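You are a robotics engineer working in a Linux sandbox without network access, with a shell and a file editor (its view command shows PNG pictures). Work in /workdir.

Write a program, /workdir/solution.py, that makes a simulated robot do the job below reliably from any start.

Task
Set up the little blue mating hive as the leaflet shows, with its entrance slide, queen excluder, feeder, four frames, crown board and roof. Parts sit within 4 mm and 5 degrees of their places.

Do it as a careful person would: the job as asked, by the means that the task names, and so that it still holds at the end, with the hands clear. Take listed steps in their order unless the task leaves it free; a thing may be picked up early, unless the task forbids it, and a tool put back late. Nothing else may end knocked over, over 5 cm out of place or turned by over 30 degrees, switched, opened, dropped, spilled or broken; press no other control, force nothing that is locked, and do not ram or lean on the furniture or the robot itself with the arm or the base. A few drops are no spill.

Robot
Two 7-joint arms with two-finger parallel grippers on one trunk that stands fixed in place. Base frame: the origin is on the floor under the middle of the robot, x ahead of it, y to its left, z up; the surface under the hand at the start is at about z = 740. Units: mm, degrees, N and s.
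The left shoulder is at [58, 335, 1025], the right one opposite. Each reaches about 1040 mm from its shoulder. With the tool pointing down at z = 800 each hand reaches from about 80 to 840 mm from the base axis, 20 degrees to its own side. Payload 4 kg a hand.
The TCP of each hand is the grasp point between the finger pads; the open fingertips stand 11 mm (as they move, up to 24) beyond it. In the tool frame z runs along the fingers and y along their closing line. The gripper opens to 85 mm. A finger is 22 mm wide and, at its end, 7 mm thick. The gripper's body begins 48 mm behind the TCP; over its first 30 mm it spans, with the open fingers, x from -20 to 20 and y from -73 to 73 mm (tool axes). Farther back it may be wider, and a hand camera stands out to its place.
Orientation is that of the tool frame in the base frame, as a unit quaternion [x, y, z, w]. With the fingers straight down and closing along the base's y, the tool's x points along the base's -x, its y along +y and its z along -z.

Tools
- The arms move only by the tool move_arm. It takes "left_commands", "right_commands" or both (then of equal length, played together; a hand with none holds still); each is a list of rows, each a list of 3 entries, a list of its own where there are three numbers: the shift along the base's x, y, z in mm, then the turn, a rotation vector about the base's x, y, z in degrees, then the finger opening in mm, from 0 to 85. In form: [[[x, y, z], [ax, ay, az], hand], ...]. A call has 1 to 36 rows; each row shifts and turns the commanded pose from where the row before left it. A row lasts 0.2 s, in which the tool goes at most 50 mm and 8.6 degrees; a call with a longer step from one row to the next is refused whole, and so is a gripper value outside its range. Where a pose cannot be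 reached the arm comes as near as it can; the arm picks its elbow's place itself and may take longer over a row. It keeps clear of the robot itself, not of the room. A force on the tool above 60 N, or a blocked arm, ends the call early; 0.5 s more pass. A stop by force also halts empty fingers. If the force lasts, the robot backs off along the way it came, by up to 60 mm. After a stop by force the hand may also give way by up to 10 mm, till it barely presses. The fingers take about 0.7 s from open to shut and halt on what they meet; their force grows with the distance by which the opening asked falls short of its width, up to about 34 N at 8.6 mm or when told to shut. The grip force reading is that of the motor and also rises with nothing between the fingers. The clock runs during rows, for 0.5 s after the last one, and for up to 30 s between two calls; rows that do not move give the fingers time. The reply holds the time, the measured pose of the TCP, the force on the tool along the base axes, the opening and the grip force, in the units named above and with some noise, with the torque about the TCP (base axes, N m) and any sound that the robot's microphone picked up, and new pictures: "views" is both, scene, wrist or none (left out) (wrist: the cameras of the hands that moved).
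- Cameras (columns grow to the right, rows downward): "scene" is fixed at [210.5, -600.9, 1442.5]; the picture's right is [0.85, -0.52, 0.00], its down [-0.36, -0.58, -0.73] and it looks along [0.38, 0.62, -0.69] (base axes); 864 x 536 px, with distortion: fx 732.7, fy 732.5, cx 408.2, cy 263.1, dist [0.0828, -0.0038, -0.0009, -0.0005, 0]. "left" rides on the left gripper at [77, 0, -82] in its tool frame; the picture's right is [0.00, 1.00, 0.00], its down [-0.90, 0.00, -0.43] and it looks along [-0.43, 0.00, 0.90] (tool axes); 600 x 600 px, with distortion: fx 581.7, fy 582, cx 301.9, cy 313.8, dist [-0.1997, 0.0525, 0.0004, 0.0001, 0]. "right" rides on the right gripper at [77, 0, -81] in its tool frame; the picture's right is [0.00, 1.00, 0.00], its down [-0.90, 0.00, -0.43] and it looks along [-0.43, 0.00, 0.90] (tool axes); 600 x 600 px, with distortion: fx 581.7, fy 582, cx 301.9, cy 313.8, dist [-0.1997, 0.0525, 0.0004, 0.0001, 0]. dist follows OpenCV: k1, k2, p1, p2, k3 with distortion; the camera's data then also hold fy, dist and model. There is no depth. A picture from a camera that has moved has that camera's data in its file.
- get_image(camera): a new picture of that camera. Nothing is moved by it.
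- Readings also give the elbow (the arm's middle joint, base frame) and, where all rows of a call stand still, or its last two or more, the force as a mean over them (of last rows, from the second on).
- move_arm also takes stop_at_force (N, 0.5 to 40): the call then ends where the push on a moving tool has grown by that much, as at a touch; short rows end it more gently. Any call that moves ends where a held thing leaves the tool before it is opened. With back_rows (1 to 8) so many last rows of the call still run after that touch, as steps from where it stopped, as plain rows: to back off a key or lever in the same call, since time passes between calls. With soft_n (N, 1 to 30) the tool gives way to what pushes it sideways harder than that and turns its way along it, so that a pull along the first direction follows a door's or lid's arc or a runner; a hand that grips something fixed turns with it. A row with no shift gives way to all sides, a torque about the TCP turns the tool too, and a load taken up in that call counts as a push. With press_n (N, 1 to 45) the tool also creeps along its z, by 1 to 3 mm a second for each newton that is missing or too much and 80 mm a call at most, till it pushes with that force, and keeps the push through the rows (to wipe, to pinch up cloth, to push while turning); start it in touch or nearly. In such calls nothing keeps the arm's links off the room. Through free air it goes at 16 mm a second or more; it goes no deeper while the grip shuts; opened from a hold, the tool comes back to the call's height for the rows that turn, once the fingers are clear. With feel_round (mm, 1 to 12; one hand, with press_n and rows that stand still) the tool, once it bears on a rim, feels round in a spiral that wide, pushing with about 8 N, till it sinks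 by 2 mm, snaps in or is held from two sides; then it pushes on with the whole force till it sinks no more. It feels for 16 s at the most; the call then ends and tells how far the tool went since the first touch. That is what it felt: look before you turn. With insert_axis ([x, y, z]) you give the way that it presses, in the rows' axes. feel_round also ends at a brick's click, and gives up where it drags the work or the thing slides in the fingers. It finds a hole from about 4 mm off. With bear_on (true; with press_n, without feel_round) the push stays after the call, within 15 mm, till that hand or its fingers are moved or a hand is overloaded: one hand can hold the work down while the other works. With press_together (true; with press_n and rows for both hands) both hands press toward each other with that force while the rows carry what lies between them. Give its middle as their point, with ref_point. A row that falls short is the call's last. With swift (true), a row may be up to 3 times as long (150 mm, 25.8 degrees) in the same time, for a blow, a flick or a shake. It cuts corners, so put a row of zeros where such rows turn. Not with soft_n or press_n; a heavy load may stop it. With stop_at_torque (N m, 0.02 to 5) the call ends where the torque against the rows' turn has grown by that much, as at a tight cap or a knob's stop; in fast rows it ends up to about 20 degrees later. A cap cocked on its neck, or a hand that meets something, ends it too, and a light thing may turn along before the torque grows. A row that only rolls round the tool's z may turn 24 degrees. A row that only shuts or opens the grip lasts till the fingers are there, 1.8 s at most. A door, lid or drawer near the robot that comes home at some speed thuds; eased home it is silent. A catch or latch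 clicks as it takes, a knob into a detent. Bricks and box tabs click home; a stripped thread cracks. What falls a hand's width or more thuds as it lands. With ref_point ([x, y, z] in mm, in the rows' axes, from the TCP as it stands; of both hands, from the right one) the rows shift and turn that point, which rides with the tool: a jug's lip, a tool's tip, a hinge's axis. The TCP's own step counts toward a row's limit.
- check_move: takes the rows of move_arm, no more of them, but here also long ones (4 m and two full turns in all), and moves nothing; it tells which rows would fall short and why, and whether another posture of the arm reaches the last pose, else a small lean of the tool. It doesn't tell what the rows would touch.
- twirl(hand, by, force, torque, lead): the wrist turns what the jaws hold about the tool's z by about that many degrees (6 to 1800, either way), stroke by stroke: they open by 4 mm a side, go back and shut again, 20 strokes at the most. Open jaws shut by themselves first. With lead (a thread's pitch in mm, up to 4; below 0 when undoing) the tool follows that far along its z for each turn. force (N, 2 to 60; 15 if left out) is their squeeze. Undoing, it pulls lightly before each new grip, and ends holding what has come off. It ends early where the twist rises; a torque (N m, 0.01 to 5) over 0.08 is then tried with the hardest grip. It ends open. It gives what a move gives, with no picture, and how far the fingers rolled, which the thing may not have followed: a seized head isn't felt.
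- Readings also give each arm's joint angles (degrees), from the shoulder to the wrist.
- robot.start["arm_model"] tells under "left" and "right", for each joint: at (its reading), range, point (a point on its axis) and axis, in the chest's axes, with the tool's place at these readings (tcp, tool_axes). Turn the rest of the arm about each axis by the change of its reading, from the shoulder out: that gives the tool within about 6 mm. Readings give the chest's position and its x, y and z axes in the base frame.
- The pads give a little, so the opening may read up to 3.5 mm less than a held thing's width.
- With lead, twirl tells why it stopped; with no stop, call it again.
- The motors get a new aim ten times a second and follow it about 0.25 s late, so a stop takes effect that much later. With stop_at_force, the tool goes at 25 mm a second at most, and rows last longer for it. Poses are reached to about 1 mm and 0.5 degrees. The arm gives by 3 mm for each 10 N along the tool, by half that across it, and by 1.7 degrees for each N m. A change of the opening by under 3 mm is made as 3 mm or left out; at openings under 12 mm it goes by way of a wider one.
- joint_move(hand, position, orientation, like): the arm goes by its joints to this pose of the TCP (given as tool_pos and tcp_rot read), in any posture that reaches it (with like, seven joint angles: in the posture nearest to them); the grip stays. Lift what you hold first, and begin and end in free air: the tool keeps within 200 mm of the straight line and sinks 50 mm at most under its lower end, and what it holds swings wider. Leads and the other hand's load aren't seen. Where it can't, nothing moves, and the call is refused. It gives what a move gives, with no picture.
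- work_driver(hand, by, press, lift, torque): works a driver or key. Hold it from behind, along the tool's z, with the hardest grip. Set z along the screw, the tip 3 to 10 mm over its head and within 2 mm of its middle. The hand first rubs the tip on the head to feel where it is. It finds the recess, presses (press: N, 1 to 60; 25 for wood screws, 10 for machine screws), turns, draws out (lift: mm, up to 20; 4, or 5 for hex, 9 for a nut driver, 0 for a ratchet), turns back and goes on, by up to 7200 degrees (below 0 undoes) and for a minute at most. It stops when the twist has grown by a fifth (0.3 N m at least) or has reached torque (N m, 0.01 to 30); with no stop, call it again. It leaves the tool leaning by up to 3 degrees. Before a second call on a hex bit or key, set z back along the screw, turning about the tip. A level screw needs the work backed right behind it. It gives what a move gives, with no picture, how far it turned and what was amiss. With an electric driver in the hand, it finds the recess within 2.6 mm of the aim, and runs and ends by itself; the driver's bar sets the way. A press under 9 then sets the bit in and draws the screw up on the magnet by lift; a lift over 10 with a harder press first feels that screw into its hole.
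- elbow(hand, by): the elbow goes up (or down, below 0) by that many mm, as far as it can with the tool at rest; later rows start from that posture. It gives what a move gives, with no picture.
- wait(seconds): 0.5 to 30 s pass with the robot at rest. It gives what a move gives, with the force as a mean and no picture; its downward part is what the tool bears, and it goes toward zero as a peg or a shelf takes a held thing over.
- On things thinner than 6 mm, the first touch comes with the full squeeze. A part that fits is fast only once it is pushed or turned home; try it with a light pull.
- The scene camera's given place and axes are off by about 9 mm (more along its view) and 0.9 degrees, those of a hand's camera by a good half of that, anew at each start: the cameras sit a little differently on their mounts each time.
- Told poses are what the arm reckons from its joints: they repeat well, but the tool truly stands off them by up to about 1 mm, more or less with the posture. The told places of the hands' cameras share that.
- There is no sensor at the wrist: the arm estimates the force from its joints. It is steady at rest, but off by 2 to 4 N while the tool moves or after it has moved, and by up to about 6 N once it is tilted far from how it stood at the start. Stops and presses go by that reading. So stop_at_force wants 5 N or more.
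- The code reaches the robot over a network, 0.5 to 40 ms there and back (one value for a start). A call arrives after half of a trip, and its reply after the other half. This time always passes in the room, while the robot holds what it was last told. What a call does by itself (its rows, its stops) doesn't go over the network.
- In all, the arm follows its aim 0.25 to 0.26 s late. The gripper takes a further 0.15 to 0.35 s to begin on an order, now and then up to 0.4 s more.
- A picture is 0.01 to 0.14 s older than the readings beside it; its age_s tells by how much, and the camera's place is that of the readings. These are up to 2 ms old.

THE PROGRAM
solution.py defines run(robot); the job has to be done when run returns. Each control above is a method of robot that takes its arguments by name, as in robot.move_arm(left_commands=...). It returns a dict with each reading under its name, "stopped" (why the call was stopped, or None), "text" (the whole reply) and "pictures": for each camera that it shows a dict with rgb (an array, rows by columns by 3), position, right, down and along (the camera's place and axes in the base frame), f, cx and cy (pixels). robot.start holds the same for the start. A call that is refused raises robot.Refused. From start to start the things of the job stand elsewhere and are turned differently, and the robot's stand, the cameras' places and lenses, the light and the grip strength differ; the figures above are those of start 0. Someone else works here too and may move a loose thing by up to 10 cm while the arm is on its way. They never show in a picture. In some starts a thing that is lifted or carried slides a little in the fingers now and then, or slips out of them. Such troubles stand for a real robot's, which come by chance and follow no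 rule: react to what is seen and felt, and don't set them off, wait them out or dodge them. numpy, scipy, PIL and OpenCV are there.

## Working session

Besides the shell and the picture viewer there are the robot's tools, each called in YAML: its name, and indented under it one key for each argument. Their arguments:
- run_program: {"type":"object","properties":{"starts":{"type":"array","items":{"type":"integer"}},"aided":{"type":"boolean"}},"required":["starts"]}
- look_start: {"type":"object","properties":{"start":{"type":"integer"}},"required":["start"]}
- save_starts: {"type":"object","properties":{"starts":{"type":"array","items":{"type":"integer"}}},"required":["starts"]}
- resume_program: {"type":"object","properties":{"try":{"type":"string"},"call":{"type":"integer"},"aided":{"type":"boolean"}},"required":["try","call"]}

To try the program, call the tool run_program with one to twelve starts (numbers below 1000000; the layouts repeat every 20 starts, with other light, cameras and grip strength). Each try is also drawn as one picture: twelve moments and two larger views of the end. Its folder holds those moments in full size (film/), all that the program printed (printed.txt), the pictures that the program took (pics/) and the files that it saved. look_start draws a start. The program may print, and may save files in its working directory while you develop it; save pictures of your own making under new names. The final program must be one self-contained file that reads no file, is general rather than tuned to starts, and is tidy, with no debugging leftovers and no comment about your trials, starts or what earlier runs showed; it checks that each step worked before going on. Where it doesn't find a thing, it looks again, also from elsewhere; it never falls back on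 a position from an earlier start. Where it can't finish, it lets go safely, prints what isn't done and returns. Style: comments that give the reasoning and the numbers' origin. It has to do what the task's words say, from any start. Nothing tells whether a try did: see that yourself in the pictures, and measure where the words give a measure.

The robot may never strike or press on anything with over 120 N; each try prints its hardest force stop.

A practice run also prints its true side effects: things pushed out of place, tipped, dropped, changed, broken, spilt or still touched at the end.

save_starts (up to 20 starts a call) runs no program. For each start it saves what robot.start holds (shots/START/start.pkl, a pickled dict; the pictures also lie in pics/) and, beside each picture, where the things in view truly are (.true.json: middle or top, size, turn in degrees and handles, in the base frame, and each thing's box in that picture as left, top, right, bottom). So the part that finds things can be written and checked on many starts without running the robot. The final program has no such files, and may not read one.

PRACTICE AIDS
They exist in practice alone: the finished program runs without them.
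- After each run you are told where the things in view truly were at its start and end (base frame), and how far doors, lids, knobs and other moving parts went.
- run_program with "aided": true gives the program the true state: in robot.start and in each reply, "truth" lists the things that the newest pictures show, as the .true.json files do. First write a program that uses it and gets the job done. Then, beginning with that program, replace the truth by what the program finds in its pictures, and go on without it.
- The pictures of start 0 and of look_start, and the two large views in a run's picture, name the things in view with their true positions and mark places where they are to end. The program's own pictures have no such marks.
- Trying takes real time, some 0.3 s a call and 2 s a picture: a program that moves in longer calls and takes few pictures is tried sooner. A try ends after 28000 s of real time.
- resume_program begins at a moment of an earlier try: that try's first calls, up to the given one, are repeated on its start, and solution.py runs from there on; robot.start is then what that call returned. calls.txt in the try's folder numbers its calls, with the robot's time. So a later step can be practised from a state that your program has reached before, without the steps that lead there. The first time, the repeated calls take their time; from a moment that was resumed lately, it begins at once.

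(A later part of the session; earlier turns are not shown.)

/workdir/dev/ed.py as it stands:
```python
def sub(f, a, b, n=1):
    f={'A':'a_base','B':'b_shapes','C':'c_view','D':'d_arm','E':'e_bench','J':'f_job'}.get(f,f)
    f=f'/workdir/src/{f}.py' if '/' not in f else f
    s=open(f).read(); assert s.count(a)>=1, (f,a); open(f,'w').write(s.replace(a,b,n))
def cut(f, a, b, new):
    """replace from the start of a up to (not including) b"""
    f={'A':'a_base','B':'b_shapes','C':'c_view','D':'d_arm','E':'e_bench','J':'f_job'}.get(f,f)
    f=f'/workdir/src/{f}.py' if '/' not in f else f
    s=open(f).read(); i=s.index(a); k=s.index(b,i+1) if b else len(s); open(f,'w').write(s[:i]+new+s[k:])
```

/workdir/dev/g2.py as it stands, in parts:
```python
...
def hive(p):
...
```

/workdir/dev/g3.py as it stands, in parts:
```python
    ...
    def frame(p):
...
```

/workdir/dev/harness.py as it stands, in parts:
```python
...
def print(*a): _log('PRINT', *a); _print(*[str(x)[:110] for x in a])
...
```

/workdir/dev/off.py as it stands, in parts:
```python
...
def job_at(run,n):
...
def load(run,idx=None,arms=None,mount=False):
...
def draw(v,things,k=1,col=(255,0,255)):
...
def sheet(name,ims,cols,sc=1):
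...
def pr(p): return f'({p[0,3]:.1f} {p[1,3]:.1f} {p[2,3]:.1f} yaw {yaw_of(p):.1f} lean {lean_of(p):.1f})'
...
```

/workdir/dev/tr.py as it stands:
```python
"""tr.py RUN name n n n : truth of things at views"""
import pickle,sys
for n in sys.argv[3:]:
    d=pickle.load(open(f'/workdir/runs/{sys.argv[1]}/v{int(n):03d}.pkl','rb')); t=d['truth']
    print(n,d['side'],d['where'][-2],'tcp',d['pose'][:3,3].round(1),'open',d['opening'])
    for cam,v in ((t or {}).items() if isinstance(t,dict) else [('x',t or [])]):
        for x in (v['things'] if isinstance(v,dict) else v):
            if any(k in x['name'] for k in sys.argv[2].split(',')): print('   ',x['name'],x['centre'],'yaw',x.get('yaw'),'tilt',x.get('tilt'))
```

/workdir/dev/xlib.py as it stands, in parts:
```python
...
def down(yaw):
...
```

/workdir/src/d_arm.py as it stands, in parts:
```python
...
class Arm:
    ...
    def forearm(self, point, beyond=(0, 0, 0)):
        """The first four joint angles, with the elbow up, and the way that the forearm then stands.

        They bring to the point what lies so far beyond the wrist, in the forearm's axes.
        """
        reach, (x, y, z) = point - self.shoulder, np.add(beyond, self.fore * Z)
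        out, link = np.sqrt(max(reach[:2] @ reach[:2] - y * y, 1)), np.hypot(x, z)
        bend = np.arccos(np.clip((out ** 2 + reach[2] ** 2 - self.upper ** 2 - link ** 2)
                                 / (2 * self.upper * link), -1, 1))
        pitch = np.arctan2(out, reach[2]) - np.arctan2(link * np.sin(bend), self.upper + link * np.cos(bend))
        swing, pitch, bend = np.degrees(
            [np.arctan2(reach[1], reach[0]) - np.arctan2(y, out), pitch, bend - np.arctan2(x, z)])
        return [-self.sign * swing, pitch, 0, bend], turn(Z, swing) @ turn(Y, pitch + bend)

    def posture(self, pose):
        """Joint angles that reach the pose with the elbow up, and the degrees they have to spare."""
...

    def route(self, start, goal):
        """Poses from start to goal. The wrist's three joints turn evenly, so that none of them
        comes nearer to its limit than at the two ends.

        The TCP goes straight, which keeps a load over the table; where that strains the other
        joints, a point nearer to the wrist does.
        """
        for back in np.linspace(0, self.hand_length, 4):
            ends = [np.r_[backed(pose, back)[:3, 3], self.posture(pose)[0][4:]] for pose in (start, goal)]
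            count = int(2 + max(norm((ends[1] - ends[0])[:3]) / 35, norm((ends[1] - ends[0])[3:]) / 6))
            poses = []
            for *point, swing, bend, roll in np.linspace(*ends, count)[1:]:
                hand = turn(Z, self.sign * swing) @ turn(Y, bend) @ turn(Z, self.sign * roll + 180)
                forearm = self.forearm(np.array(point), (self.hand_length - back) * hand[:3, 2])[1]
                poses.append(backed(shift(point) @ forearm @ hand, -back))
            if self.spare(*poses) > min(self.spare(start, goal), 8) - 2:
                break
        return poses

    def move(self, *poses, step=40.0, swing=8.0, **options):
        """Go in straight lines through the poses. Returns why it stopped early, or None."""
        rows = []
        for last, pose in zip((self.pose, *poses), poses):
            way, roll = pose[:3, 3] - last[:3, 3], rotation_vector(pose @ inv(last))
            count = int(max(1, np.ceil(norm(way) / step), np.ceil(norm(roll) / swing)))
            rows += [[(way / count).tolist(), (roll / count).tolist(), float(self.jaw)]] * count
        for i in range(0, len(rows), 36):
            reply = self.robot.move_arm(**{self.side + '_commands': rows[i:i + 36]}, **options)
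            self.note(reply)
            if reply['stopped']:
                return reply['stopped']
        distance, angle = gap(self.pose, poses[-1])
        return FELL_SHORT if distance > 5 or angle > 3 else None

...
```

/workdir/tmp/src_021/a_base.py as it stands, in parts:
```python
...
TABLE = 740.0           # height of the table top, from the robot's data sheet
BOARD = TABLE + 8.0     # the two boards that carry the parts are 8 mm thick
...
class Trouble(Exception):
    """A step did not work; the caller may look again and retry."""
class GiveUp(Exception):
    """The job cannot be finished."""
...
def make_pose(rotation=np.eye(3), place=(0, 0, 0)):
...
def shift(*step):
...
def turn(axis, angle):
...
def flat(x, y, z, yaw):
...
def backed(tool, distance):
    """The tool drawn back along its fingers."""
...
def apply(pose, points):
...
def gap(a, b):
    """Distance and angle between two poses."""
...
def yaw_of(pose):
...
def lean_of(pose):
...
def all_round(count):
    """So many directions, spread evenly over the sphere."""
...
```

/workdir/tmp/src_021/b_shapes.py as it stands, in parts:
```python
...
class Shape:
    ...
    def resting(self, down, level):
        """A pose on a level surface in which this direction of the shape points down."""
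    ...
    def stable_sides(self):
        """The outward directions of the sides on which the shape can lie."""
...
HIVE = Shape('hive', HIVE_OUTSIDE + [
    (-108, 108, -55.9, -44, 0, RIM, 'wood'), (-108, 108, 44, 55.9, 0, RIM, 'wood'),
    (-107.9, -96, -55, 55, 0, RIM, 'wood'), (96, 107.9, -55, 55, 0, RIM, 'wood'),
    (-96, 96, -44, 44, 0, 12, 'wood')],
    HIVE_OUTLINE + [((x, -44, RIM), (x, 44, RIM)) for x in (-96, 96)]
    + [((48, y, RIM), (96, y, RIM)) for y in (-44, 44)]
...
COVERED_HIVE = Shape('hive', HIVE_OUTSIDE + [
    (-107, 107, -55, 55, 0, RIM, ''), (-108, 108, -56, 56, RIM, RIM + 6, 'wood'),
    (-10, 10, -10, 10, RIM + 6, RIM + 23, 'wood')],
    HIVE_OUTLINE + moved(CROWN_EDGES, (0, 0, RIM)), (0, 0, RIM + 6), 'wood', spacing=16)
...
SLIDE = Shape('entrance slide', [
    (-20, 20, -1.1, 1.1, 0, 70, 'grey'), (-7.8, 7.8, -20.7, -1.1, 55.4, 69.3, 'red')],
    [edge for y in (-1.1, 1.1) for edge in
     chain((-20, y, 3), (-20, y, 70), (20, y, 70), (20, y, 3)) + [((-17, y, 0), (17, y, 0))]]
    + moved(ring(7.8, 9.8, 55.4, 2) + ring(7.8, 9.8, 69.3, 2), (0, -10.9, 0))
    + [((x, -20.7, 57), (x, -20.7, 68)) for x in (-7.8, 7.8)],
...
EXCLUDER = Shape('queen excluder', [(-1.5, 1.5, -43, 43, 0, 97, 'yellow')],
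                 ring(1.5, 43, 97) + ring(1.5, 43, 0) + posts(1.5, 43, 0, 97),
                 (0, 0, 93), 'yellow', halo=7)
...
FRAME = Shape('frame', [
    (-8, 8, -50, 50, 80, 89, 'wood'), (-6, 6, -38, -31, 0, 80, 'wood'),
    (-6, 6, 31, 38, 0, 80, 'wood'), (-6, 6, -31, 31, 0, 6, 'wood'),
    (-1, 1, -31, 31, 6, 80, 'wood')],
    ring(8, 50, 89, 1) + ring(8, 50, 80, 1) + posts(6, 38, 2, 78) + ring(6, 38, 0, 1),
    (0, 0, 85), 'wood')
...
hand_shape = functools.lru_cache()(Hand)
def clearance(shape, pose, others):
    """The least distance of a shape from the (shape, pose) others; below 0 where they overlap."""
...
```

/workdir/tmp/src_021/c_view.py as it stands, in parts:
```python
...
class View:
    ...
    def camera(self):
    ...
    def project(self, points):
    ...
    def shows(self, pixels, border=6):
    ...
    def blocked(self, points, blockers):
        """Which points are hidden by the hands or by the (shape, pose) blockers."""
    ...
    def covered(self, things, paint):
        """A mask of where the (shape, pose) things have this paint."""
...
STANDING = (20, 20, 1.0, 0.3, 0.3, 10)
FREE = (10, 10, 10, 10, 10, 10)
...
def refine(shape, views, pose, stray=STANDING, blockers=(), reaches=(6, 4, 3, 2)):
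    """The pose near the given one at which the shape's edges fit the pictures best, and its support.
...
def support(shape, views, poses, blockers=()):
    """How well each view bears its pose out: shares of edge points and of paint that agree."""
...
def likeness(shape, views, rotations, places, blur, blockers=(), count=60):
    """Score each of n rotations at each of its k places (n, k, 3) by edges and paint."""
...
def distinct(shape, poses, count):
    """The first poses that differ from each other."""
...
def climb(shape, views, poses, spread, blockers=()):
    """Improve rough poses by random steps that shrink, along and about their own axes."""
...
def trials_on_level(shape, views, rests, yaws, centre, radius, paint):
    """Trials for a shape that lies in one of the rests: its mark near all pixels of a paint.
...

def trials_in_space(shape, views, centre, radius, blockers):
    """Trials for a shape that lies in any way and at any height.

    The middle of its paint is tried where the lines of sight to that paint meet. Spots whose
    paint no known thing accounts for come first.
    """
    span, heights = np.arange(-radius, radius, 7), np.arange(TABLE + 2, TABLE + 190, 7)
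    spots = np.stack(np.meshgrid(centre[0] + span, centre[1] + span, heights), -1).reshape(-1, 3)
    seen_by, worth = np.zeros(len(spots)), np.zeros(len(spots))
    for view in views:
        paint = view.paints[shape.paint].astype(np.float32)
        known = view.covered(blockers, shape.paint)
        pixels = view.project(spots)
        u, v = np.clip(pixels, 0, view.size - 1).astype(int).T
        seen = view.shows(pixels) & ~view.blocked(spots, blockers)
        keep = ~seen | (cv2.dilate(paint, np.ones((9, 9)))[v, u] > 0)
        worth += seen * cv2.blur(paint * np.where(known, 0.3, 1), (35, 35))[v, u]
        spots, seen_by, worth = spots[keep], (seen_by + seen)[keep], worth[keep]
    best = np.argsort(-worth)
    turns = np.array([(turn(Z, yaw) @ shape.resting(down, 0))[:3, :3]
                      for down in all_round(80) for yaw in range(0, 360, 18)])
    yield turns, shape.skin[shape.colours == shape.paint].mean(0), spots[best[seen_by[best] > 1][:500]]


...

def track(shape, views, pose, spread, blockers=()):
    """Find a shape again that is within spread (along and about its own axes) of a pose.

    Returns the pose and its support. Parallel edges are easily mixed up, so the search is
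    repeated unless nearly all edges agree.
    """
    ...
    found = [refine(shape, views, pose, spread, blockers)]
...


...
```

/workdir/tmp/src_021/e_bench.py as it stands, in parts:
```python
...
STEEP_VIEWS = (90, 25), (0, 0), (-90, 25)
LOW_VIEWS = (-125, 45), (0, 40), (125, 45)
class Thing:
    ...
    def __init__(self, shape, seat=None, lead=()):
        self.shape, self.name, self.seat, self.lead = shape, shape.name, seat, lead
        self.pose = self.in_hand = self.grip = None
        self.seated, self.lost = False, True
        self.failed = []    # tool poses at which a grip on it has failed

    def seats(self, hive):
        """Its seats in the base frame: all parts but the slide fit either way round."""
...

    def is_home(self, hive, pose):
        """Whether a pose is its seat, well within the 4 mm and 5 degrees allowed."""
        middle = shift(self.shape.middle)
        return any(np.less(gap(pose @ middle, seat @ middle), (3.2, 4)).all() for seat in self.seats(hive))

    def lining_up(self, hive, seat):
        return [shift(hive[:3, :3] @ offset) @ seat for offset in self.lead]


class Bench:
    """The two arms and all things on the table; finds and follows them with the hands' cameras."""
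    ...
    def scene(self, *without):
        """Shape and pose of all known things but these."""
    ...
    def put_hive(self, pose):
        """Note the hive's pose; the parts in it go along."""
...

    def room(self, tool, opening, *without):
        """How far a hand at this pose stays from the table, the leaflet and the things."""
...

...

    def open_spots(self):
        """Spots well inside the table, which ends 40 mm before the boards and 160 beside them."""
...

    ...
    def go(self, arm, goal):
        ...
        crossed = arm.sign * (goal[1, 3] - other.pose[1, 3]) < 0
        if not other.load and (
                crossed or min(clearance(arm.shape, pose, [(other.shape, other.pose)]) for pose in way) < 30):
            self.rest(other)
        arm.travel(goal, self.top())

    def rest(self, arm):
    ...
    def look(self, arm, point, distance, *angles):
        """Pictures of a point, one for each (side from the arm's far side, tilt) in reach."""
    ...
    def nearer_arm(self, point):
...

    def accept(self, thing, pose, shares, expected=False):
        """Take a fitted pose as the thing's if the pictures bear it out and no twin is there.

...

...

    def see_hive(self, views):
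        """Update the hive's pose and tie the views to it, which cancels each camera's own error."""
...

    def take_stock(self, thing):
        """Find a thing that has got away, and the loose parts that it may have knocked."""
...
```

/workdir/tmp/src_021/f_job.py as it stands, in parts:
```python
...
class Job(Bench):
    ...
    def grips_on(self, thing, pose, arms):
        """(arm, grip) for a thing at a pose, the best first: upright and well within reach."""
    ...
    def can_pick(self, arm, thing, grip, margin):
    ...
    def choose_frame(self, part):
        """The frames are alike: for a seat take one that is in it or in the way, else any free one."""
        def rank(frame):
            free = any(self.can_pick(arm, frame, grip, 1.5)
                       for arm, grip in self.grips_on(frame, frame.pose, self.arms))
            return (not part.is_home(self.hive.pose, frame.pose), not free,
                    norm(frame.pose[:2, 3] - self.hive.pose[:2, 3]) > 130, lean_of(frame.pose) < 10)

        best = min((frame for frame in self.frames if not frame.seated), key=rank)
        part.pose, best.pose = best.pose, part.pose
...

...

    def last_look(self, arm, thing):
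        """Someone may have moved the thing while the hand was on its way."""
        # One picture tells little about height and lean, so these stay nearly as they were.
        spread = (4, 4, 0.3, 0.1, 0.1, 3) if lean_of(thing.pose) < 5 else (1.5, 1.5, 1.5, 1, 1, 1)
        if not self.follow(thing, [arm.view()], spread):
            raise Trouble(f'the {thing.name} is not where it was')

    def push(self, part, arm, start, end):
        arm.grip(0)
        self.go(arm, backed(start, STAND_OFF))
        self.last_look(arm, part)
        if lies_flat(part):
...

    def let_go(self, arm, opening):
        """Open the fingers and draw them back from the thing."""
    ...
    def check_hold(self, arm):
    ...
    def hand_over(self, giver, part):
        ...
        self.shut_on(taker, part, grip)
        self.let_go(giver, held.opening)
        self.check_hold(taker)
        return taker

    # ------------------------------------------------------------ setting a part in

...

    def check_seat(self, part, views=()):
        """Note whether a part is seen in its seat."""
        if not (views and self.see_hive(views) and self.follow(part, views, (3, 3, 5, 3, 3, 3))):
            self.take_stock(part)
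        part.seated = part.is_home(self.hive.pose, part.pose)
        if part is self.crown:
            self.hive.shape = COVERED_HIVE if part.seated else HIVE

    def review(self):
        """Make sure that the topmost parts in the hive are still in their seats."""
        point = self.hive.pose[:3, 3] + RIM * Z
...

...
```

```bash
cd /workdir/dev && python3 - <<'E'
from ed import *
cut('D','    def route(self, start, goal):','    def move(','''    def route(self, start, goal):
        """Poses from start to goal. The TCP goes straight, which keeps a load over the table, and
        the wrist's three joints turn evenly, so none comes nearer to its limit than at the ends."""
        ends = [np.r_[pose[:3, 3], self.posture(pose)[0][4:]] for pose in (start, goal)]
        change, poses = ends[1] - ends[0], []
        count = int(2 + max(norm(change[:3]) / 35, norm(change[3:]) / 6))
        for *point, swing, bend, roll in np.linspace(*ends, count)[1:]:
            hand = turn(Z, self.sign * swing) @ turn(Y, bend) @ turn(Z, self.sign * roll + 180)
            poses.append(shift(point) @ self.forearm(point, self.hand_length * hand[:3, 2])[1] @ hand)
        return poses

''')
sub('D','reach, (x, y, z) = point - self.shoulder, np.add(beyond, self.fore * Z)','reach, (x, y, z) = np.subtract(point, self.shoulder), np.add(beyond, self.fore * Z)')

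# ---- search
cut('C','def trials_in_space(','def track(','''def trials_in_space(shape, views, centre, radius, blockers, table_edge):
    """Trials for a shape that lies in any way and at any height.

    The middle of its paint is tried where the lines of sight to that paint meet. Spots come first
    that are near the centre, and whose paint is not that of a known thing or of the floor.
    """
    span, heights = np.arange(-radius, radius, 10), np.arange(TABLE + 2, TABLE + 190, 10)
    spots = np.stack(np.meshgrid(centre[0] + span, centre[1] + span, heights), -1).reshape(-1, 3)
    spots = np.r_[spots, spots + 5]     # this lattice leaves the smallest gaps
    seen_by, worth = np.zeros(len(spots)), -norm((spots - centre)[:, :2], axis=1) / 400
    for view in views:
        paint = view.paints[shape.paint].astype(np.float32)
        known = view.covered(blockers, shape.paint)
        pixels = view.project(spots)
        u, v = np.clip(pixels, 0, view.size - 1).astype(int).T
        seen = view.shows(pixels) & ~view.blocked(spots, blockers)
        keep = ~seen | (cv2.dilate(paint, np.ones((9, 9)))[v, u] > 0)
        on_table = view.on_level(np.c_[u, v], TABLE)[:, 0] > table_edge
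        worth += seen * np.where(on_table, 1, 0.3) * cv2.blur(paint * np.where(known, 0.3, 1), (35, 35))[v, u]
        spots, seen_by, worth = spots[keep], (seen_by + seen)[keep], worth[keep]
    best = np.argsort(-worth)
    # All parts but the slide look the same when turned half round.
    turns = np.array([(turn(Z, yaw) @ shape.resting(down, 0))[:3, :3] for down in all_round(80)
                      if down[0] > -0.1 or shape is SLIDE for yaw in range(0, 360, 18)])
    yield turns, shape.skin[shape.colours == shape.paint].mean(0), spots[best[seen_by[best] > 1][:1200]]


def search(shape, views, trials, stray, blockers=(), possible=lambda pose: True):
    """The possible poses that the best of the trials lead to, each with its support."""
    rough = []
    for turns, point, spots in trials:
        tiles = np.floor((spots - spots.min(0, initial=1e9)) / 60)
        for tile in np.unique(tiles, axis=0):
            places = spots[(tiles == tile).all(1)] - (turns @ point)[:, None]
            score = likeness(shape, views, turns, places, 6, blockers, count=30)
            for i in np.argsort(-score.max(1))[:6 + len(turns) // 100]:
                rough.append((score[i].max(), make_pose(turns[i], places[i, score[i].argmax()])))
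    rough = distinct(shape, filter(possible, (pose for _, pose in sorted(rough, key=lambda r: -r[0]))), 24)
    if rough:
        spread = (3, 3, 0, 0, 0, 3) if stray is STANDING else (3, 3, 3, 6, 6, 6)
        rough = filter(possible, climb(shape, views, rough, spread, blockers))
    return [refine(shape, views, pose, stray, blockers) for pose in distinct(shape, rough, 8)]


''')

# ---- bench
cut('E','    def is_home(self, hive, pose):','    def lining_up(','''    def is_home(self, hive, pose):
        """Whether a pose is its seat, judged at the part's top, which is all that shows.

        A part that is down and in its own groove or notch cannot be far off from wall to wall.
        """
        limits = (3.2, 3.2 if self.shape is SLIDE else 6, 3)
        return any((np.abs(apply(inv(seat) @ pose, self.shape.mark) - self.shape.mark) < limits).all()
                   and gap(pose, seat)[1] < 7 for seat in self.seats(hive))

''')
sub('E',"""        self.failed = []    # tool poses at which a grip on it has failed
""","""        self.edges = 0      # the share of its edges that the pictures last bore out
        self.failed = []    # tool poses at which it was not seen or a grip on it has failed
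""")
cut('E','    def room(self, tool','    def open_spots(','''    def table_edge(self):
        """The table's front edge lies 185 mm before the middle of the boards."""
        return 200 if self.fittings_board.lost else self.fittings_board.pose[0, 3] - 185

    def room(self, tool, opening, *without):
        """How far a hand at this pose stays from the table, the leaflet and the things."""
        hand = hand_shape(opening)
        x, _, z = apply(tool, hand.corners).T
        least = min(z.min() - TABLE, clearance(hand, tool, self.scene(*without)))
        if not self.fittings_board.lost:
            # The leaflet's easel leans back by 30 degrees and is 265 high. Its foot is at least
            # 165 behind the middle of the boards, and behind a part that has fallen there.
            foot = max([self.fittings_board.pose[0, 3] + 165,
                        *(apply(thing.pose, thing.shape.corners)[:, 0].max() - 15 for thing in without)])
            least = min(least, np.maximum(0.87 * (foot - x) + 0.5 * (z - TABLE), z - TABLE - 265).min())
        return least

    def crowding(self, part, points):
        """By how much the other things reach into the cone that a hand needs over each point.

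        It counts alike if a point is near the table's edge, or too far for an upright hand.
        """
        points = np.array(points)[:, :2]
        reach = np.min([norm(points - arm.shoulder[:2], axis=1) for arm in self.arms], axis=0)
        total = np.maximum(reach - 620, 0) + np.maximum(self.table_edge() + 120 - points[:, 0], 0) / 3
        for shape, pose in self.scene(part):
            x, y, height = (apply(pose, shape.wire) - BOARD * Z).T
            needed = np.interp(height, (-3, -2, 5, 45, 80), (0, 36, 48, 62, 75))
            total += [(needed - np.hypot(x - a, y - b)).max(initial=0) for a, b in points]
        return total

''')
sub('E',"""        if not other.load and (
                crossed or min(clearance(arm.shape, pose, [(other.shape, other.pose)]) for pose in way) < 30):
""","""        moving = [(arm.shape, np.eye(4))] + ([(arm.load.shape, arm.load.in_hand)] if arm.load else [])
        if not other.load and (crossed or any(
                clearance(other.shape, inv(pose) @ other.pose, moving) < 30 for pose in way)):
""")
cut('E','    def accept(self, thing','    def see_hive(','''    def possible(self, thing, pose):
        """Whether a thing's middle can be there: over the table, and not in another frame."""
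        middle = apply(pose, thing.shape.middle)
        twins = [t for t in self.frames if t is not thing and not t.lost and thing in self.frames]
        return (middle[0] > self.table_edge() and middle[2] > TABLE - 5
                and all(norm(middle - apply(twin.pose, FRAME.middle)) > 12 for twin in twins))

    def accept(self, thing, pose, shares, expected=False):
        """Take a fitted pose as the thing's if it is possible and the pictures bear it out.

        Where the thing was expected, good edges or good paint will do: shade and glare spoil either.
        """
        edges, paint = shares
        if expected and (edges > 0.8 or (edges > 0.6 and paint > 0.75)):
            edges = paint = 1
        if (edges < 0.7 or paint < (0.15 if thing.shape in (SLIDE, EXCLUDER) else 0.45)
                or apply(pose, thing.shape.corners)[:, 2].min() < TABLE - 5 or not self.possible(thing, pose)):
            return False
        thing.lost, thing.edges = False, shares[0]
        if thing is self.hive:
            self.put_hive(flat(*pose[:2, 3], TABLE, yaw_of(pose)) if lean_of(pose) < 1.2 else pose)
        else:
            thing.pose = pose if thing in self.parts else flat(*pose[:2, 3], TABLE, yaw_of(pose))
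        return True

    def follow(self, thing, views, spread):
        """Find a thing again within spread of where it is thought to be."""
        if thing.pose is None or not views:
            return False
        return self.accept(thing, *track(thing.shape, views, thing.pose, spread, self.scene(thing)), True)

    def spot(self, thing, views, centre, radius, fallen=False):
        """Search pictures for a thing: as it stands and then, if it may have fallen, lying in any way."""
        shape, blockers, found = thing.shape, self.scene(thing), []
        level = BOARD if thing in self.parts else TABLE
        yaws = (range(0, 180, 5) if thing in self.parts else
                range(0, 360, 5) if thing is self.hive else range(-120, -59, 3))
        sides = [shape.resting(down, level - 3) for down in shape.stable_sides()]

        def on_level(rests, yaws, paint=shape.paint):
            return trials_on_level(shape, views, rests, yaws, centre, radius, paint)

        lying = on_level(sides, range(0, 360, 10)), FREE
        kinds = [lying if shape is SLIDE else (on_level([shift(0, 0, level)], yaws), STANDING)]
        if fallen:
            kinds.append((trials_in_space(shape, views, centre, radius, blockers, self.table_edge()), FREE))
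            # The slide may hide its tab, and then shows only by its edges.
            kinds.append((on_level(sides, range(0, 360, 10), 'any'), FREE) if shape is SLIDE else lying)
        for trials, stray in kinds if views else ():
            found += search(shape, views, trials, stray, blockers, functools.partial(self.possible, thing))
            found.sort(key=merit, reverse=True)
            if found and found[0][1][0] > 0.85 and self.accept(thing, *found[0]):
                return True
        return any(self.accept(thing, *fit) for fit in found)

    def find(self, thing, near=None):
        """Look for a thing near where it was, then all over the table; end with a close look.

        A fit with few edges may be a chance likeness, and counts only once no better one is near.
        """
        near = np.r_[(apply(thing.pose, thing.shape.middle) if near is None else near)[:2], BOARD + 30]
        grid = [np.array([x, y, BOARD + 30]) for x in (440, 660) for y in (-480, -240, 0, 240, 480)]
        rounds = [(near, STEEP_VIEWS, 0.78), (near, LOW_VIEWS, 0.78), (near, STEEP_VIEWS, 0.7)]
        rounds += [(point, STEEP_VIEWS, 0.74) for point in sorted(grid, key=lambda p: norm(p - near))]
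        for point, angles, least in rounds:
            thing.lost = True
            views = self.look(self.nearer_arm(point), point, 400, *angles)
            if not self.follow(thing, views, (10, 10, 10, 8, 8, 8)) or thing.edges < 0.78:
                self.spot(thing, views, point, 200, thing in self.parts)
            edges = thing.edges
            if not thing.lost and self.confirm(thing) and max(edges, thing.edges) > least:
                return
        raise GiveUp(f'the {thing.name} was not found')

    def confirm(self, thing):
        """Look at a thing closely from two or three sides."""
        point = apply(thing.pose, thing.shape.middle)
        distance = 220 + 0.8 * np.ptp(thing.shape.corners, axis=0).max()
        views = self.look(self.nearer_arm(point), point, distance, (0, 0), (100, 30), (-100, 30))
        return self.follow(thing, views, (5, 5, 5, 4, 4, 4))

''')

# ---- job
cut('J','        def rank(frame):','        best = min(','''        def rank(frame):
            aside = np.abs(apply(inv(self.hive.pose) @ frame.pose, FRAME.middle)[:2]) > (115, 62)
            free = any(self.can_pick(arm, frame, grip, 1.5)
                       for arm, grip in self.grips_on(frame, frame.pose, self.arms))
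            return not part.is_home(self.hive.pose, frame.pose), aside.any(), not free, lean_of(frame.pose) < 10

''')
cut('J','    def last_look(self','    def push(self','''    def last_look(self, arm, thing):
        """Someone may have moved the thing while the hand was on its way."""
        # One picture tells little about height and lean, so these stay nearly as they were.
        spread = (4, 4, 0.3, 0.1, 0.1, 3) if lean_of(thing.pose) < 5 else (1.5, 1.5, 1.5, 1, 1, 1)
        # If it was missed before and then found in the same place, it just shows badly from here.
        doubted = thing.missed_at is not None and gap(thing.missed_at, thing.pose)[0] < 12
        if not self.follow(thing, [arm.view()], spread) and not doubted:
            thing.missed_at = thing.pose
            raise Trouble(f'the {thing.name} is not where it was')

''')
sub('E',"""        self.failed = []    # tool poses at which it was not seen or a grip on it has failed
""","""        self.failed = []    # tool poses at which a grip on it has failed
""")
sub('E',"self.pose = self.in_hand = self.grip = None","self.pose = self.in_hand = self.grip = self.missed_at = None")
sub('J',"""        self.let_go(giver, held.opening)
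        self.check_hold(taker)
""","""        self.let_go(giver, held.opening)
        giver.move(backed(giver.pose, 60))
        self.rest(giver)
        self.check_hold(taker)
""")
cut('J','    def check_seat(self','    def review(','''    def check_seat(self, part, views=()):
        """Note whether a part is in its seat; if the views leave a doubt, look more closely."""
        if not (views and self.see_hive(views) and self.follow(part, views, (3, 3, 5, 3, 3, 3))
                and part.is_home(self.hive.pose, part.pose)):
            self.take_stock(part)
        part.seated = part.is_home(self.hive.pose, part.pose)
        if part is self.crown:
            self.hive.shape = COVERED_HIVE if part.seated else HIVE

''')
E
cat > t42.py <<'E'
"""offline: spot on logged find-views"""
from off import *
import re
cases=[]
for run in sorted(glob.glob('/workdir/runs/021_*')):
    L=open(run+'/log.txt').read().split('\n'); pend=None
    for l in L:
        m=re.search(r'FORCED DROP (.*?) \(',l)
        if m: pend=m.group(1); state=0
        elif pend and l.endswith('find '+pend): state=1
        elif pend and state==1 and re.search(r' v\d+ ',l):
            cases.append((os.path.basename(run),pend,int(re.search(r' v(\d+) ',l).group(1)))); pend=None
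k,K=int(sys.argv[1]),int(sys.argv[2])
for run,name,n in cases[k::K]:
    ns=[n-2,n-1,n]; vs,_=load(run,idx=ns,mount=True); views=[vs[i] for i in ns]
    j=job_at(run,n); th=[t for t in j.parts if t.lost and t.name==name][0]
    near=np.r_[apply(th.pose,th.shape.middle)[:2],BOARD+30]; t=time.time()
    ok=j.spot(th,views,near,200,True)
    T=pickle.load(open(f'/workdir/runs/{run}/v{n:03d}.pkl','rb'))['truth']; T=[x for c in (T.values() if isinstance(T,dict) else [T]) for x in (c['things'] if isinstance(c,dict) else c) if name.split()[-1] in x['name']]
    m=apply(th.pose,th.shape.middle)
    print(run,name,n,ok,f'{th.edges:.2f}',m,'err',min([round(norm(m-x['centre']),1) for x in T],default=None),f'{time.time()-t:.0f}s',flush=True)
E
(OMP_NUM_THREADS=1 python3 t42.py 0 2 > ../tmp/o0.txt 2>&1 & OMP_NUM_THREADS=1 python3 t42.py 1 2 > ../tmp/o1.txt 2>&1; wait); cat ../tmp/o0.txt ../tmp/o1.txt
```

```text
021_start1 frame 160 True 0.95 [546.  153.  860.8] err 1.4 34s
021_start13 frame 108 True 0.95 [ 412.9 -168.1  753.4] err 1.8 57s
021_start15 queen excluder 35 True 0.97 [ 357.2 -226.5  748.5] err 3.4 20s
021_start17 frame 38 True 0.95 [450.9  98.6 805.4] err 0.7 58s
021_start18 queen excluder 35 True 0.97 [ 397.2 -285.8  748.1] err 1.9 24s
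021_start19 frame 59 True 0.91 [ 722.1 -212.4  788. ] err 0.4 35s
021_start2 frame 61 True 0.95 [ 487.5 -155.3  783.2] err 1.0 37s
021_start3 frame 49 False 0.00 [497.9 -30.1 912.3] err 232.4 56s
021_start5 frame 125 True 0.91 [623.  -59.5 783.5] err 0.7 36s
021_start6 queen excluder 35 True 0.97 [ 399.4 -306.6  748.7] err 0.8 21s
021_start6 frame 63 True 0.87 [ 457.2 -129.5  782.6] err 1.9 55s
021_start13 queen excluder 35 True 0.87 [ 520.8 -123.3  792.7] err 52.2 15s
021_start13 frame 125 False 0.00 [ 304.8 -202.2  906.6] err 319.1 56s
021_start16 queen excluder 44 True 0.73 [ 497.6 -215.   795.1] err 25.4 16s
021_start17 frame 60 False 0.00 [ 478.8 -213.   926. ] err 143.1 30s
021_start18 roof 119 True 0.95 [572.7 265.5 780.3] err 0.9 7s
021_start2 feeder 46 True 0.96 [ 376.7 -239.6  796.1] err 1.3 4s
021_start3 queen excluder 32 True 0.92 [469.8 -31.9 796.7] err 15.2 5s
021_start5 queen excluder 35 True 0.92 [ 497.  -130.8  746.1] err 22.3 32s
021_start5 frame 132 True 0.84 [ 459.8 -137.6  772.8] err 3.3 49s
021_start6 feeder 51 True 0.91 [481.3 -85.1 797.4] err 2.6 3s
021_start8 queen excluder 42 True 0.90 [785.7 -68.8 753.4] err 7.1 22s
```

```bash
cd /workdir/dev && cat > t43.py <<'E'
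from off import *
ims=[]
for run,n in (('021_start13',35),('021_start16',44),('021_start3',32),('021_start5',35)):
    ns=[n-2,n-1,n]; vs,_=load(run,idx=ns,mount=True); views=[vs[i] for i in ns]
    j=job_at(run,n); th=j.excluder
    near=np.r_[apply(th.pose,th.shape.middle)[:2],BOARD+30]
    ok=j.spot(th,views,near,200,True); print(run,pr(th.pose),apply(th.pose,th.shape.middle),th.edges)
    os.system(f'python3 tr.py {run} excluder {n}')
    for v in views:
        c=np.clip(v.project(apply(th.pose,th.shape.middle)).astype(int),150,450); im=draw(v,[(th.shape,th.pose)],k=2)
        ims.append(cv2.resize(im[2*c[1]-300:2*c[1]+300,2*c[0]-300:2*c[0]+300],(450,450),interpolation=cv2.INTER_AREA))
sheet('a',[ims[3*i+k] for k in range(3) for i in range(4)],4)
E
python3 t43.py
```

```text
35 right look tcp [ 563.1 -247.5 1056.7] open 85.1
    queen excluder [515.0, -175.0, 796.0] yaw -75.0 tilt 9
44 right look tcp [ 501.2 -275.  1057.5] open 84.7
    queen excluder [478.0, -200.0, 789.0] yaw -90.0 tilt 33
32 right look tcp [ 525.6 -121.  1057.1] open 85.3
    queen excluder [475.0, -46.0, 799.0] yaw -90.0 tilt 16
35 right look tcp [ 523.3 -230.2 1056.4] open 85.3
    queen excluder [498.0, -153.0, 747.0] yaw -90.0 tilt 90
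021_start13 (520.3 -124.7 744.2 yaw -164.7 lean 1.8) [ 520.8 -123.3  792.7] 0.8663793103448276
021_start16 (449.1 -215.0 795.2 yaw -90.1 lean 90.1) [ 497.6 -215.   795.1] 0.7274725274725274
021_start3 (469.8 -31.9 748.2 yaw 90.3 lean 0.1) [469.8 -31.9 796.7] 0.9216589861751152
021_start5 (545.4 -128.2 746.4 yaw 96.5 lean 90.4) [ 497.  -130.8  746.1] 0.9164420485175202
```

View /workdir/tmp/a.png

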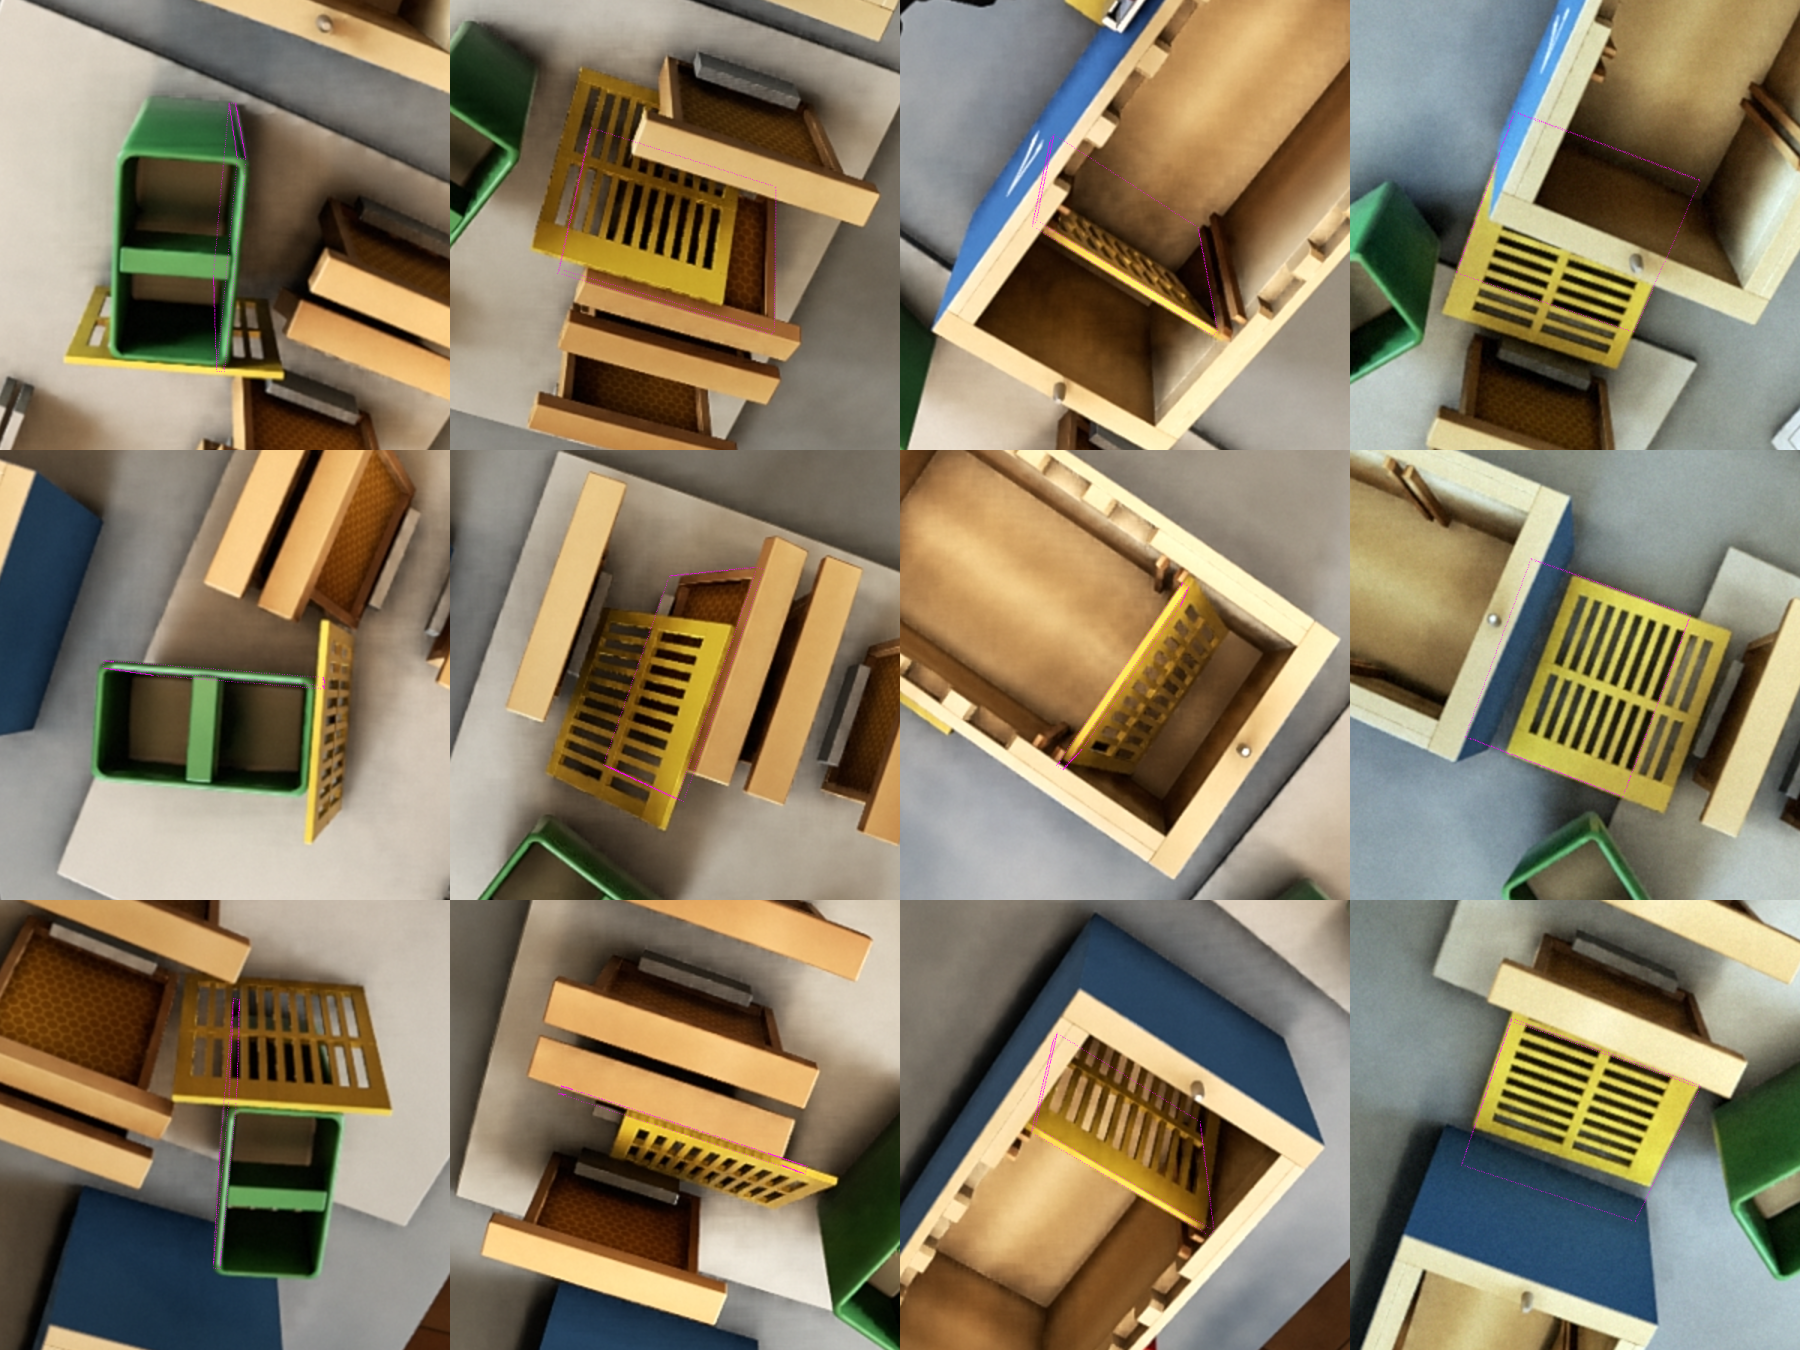

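```bash
cd /workdir/dev && cat > t44.py <<'E'
from off import *
ims=[]
def rect(v,P):
    y,z=np.meshgrid(np.arange(-55,55,0.2),np.arange(-8,105,0.2)[::-1])
    s=np.sign(apply(inv(P),v.camera[:3,3])[0])
    px=v.project(apply(P,np.stack([0*y+1.5*s,y,z],-1)))
    im=cv2.remap(v.raw[...,::-1].copy(),px[...,0].astype('f4'),px[...,1].astype('f4'),cv2.INTER_CUBIC)
    for k in range(-50,51,10): cv2.line(im,(int((k+55)*5),0),(int((k+55)*5),12),(0,0,255),1); cv2.putText(im,str(k),(int((k+55)*5)-10,25),0,0.4,(0,0,255))
    for k in range(0,101,10): cv2.line(im,(0,int((105-k)*5)),(12,int((105-k)*5)),(0,0,255),1); cv2.putText(im,str(k),(14,int((105-k)*5)+4),0,0.4,(0,0,255))
    return im
for run,n,m in (('021_start8',43,46),('021_start18',36,39),('021_start5',102,103)):
    vs,_=load(run,idx=[n],mount=True); v=vs[n]; j=job_at(run,m)
    P,s=refine(EXCLUDER,[v],j.excluder.pose,(3,3,3,2,2,2)); print(s); im=rect(v,P); ims.append(im)
    g=im[...,2].astype(float)-im[...,0]
    for name,prof,o,sg in (('y@z25',g[int((105-30)*5):int((105-20)*5)].mean(0),-55,1),('z@y20',g[:,int(70*5):int(80*5)].mean(1),105,-1),('z@y0',g[:,int(58*5):int(60*5)].mean(1),105,-1)):
        t=(prof>(prof.max()+np.percentile(prof,5))/2); print(name,(o+sg*0.2*(np.nonzero(np.diff(t))[0]+.5)).round(1))
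sheet('a',ims,3)
E
python3 t44.py
```

```text
(np.float64(0.9523809523809523), np.float64(0.9430379746835443))
y@z25 [-42.5 -35.9 -31.1 -27.7 -23.7 -20.3 -16.3 -12.7  -8.9  -5.3  -1.5   2.1   5.9   9.5  13.3  16.9  20.7  24.3  28.1  31.7  36.1  43.1]
z@y20 [97.3  0.1]
z@y0 [97.3 88.9 51.3 46.1 14.5  0.1]
(np.float64(0.9484536082474226), np.float64(0.8461538461538461))
y@z25 [-43.1 -35.7 -31.5 -27.7 -24.1 -20.3 -16.7 -12.9  -9.3  -5.5  -1.9   1.9   5.5   9.3  12.9  16.5  20.3  23.9  27.7  31.3  35.7  42.9]
z@y20 [97.1 76.7 52.7 35.9  9.5 -0.1]
z@y0 [97.1 82.7 51.3 45.7  8.5 -0.1]
(np.float64(0.43902439024390244), np.float64(0.00641025641025641))
y@z25 [-54.9 -53.9 -52.7 -51.9 -50.7 -50.5 -49.1 -25.7  -2.9   4.1  26.9]
z@y20 [1.1]
z@y0 [0.7]
```

View /workdir/tmp/a.png

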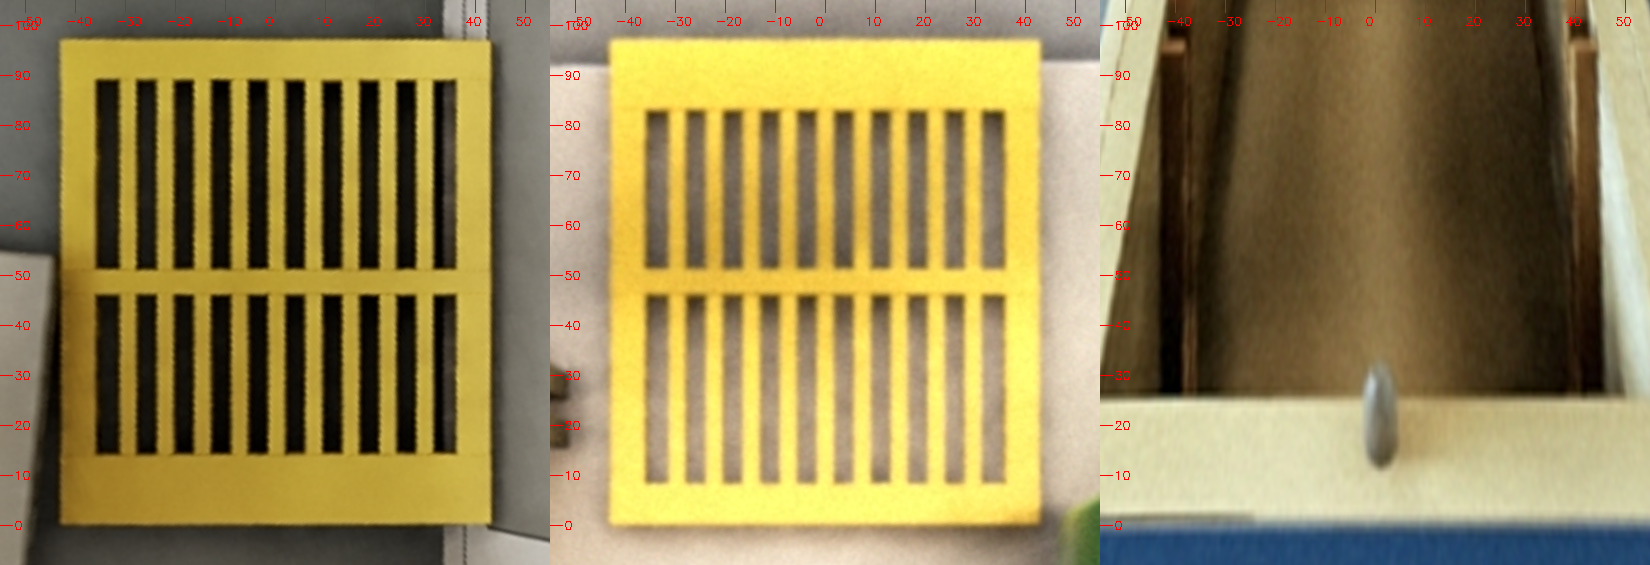

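```bash
cd /workdir && ls && wc -l src/* && cat dev/build.sh && ls dev | head -100
```

```text
__pycache__
dev
pics
runs
shots
solution.py
src
start0
tmp
  129 src/a_base.py
  257 src/b_shapes.py
  392 src/c_view.py
  187 src/d_arm.py
  334 src/e_bench.py
  608 src/f_job.py
 1907 total
#!/bin/bash
# build.sh [dev main file]: with a file, appends the logging harness and that file
cd /workdir
cat src/[a-z]_*.py > solution.py
if [ -n "$1" ]; then cat dev/harness.py >> solution.py; [ "$1" != "-" ] && cat "$1" >> solution.py; cat dev/harness_end.py >> solution.py; fi
python3 -m py_compile solution.py && wc -l solution.py
__pycache__
build.sh
dg.py
ed.py
ev.py
g0.py
g1.py
g2.py
g3.py
g4.py
harness.py
harness_end.py
m_drop.py
m_excl.py
m_excl2.py
m_survey.py
mkstate.py
off.py
sh.py
sheet.py
t1.py
t10.py
t11.py
t12.py
t13.py
t14.py
t15.py
t16.py
t17.py
t18.py
t19.py
t2.py
t20.py
t21.py
t22.py
t23.py
t24.py
t3.py
t30.py
t31.py
t4.py
t40.py
t41.py
t42.py
t43.py
t44.py
t5.py
t6.py
t7.py
t8.py
t9.py
tr.py
xlib.py
```

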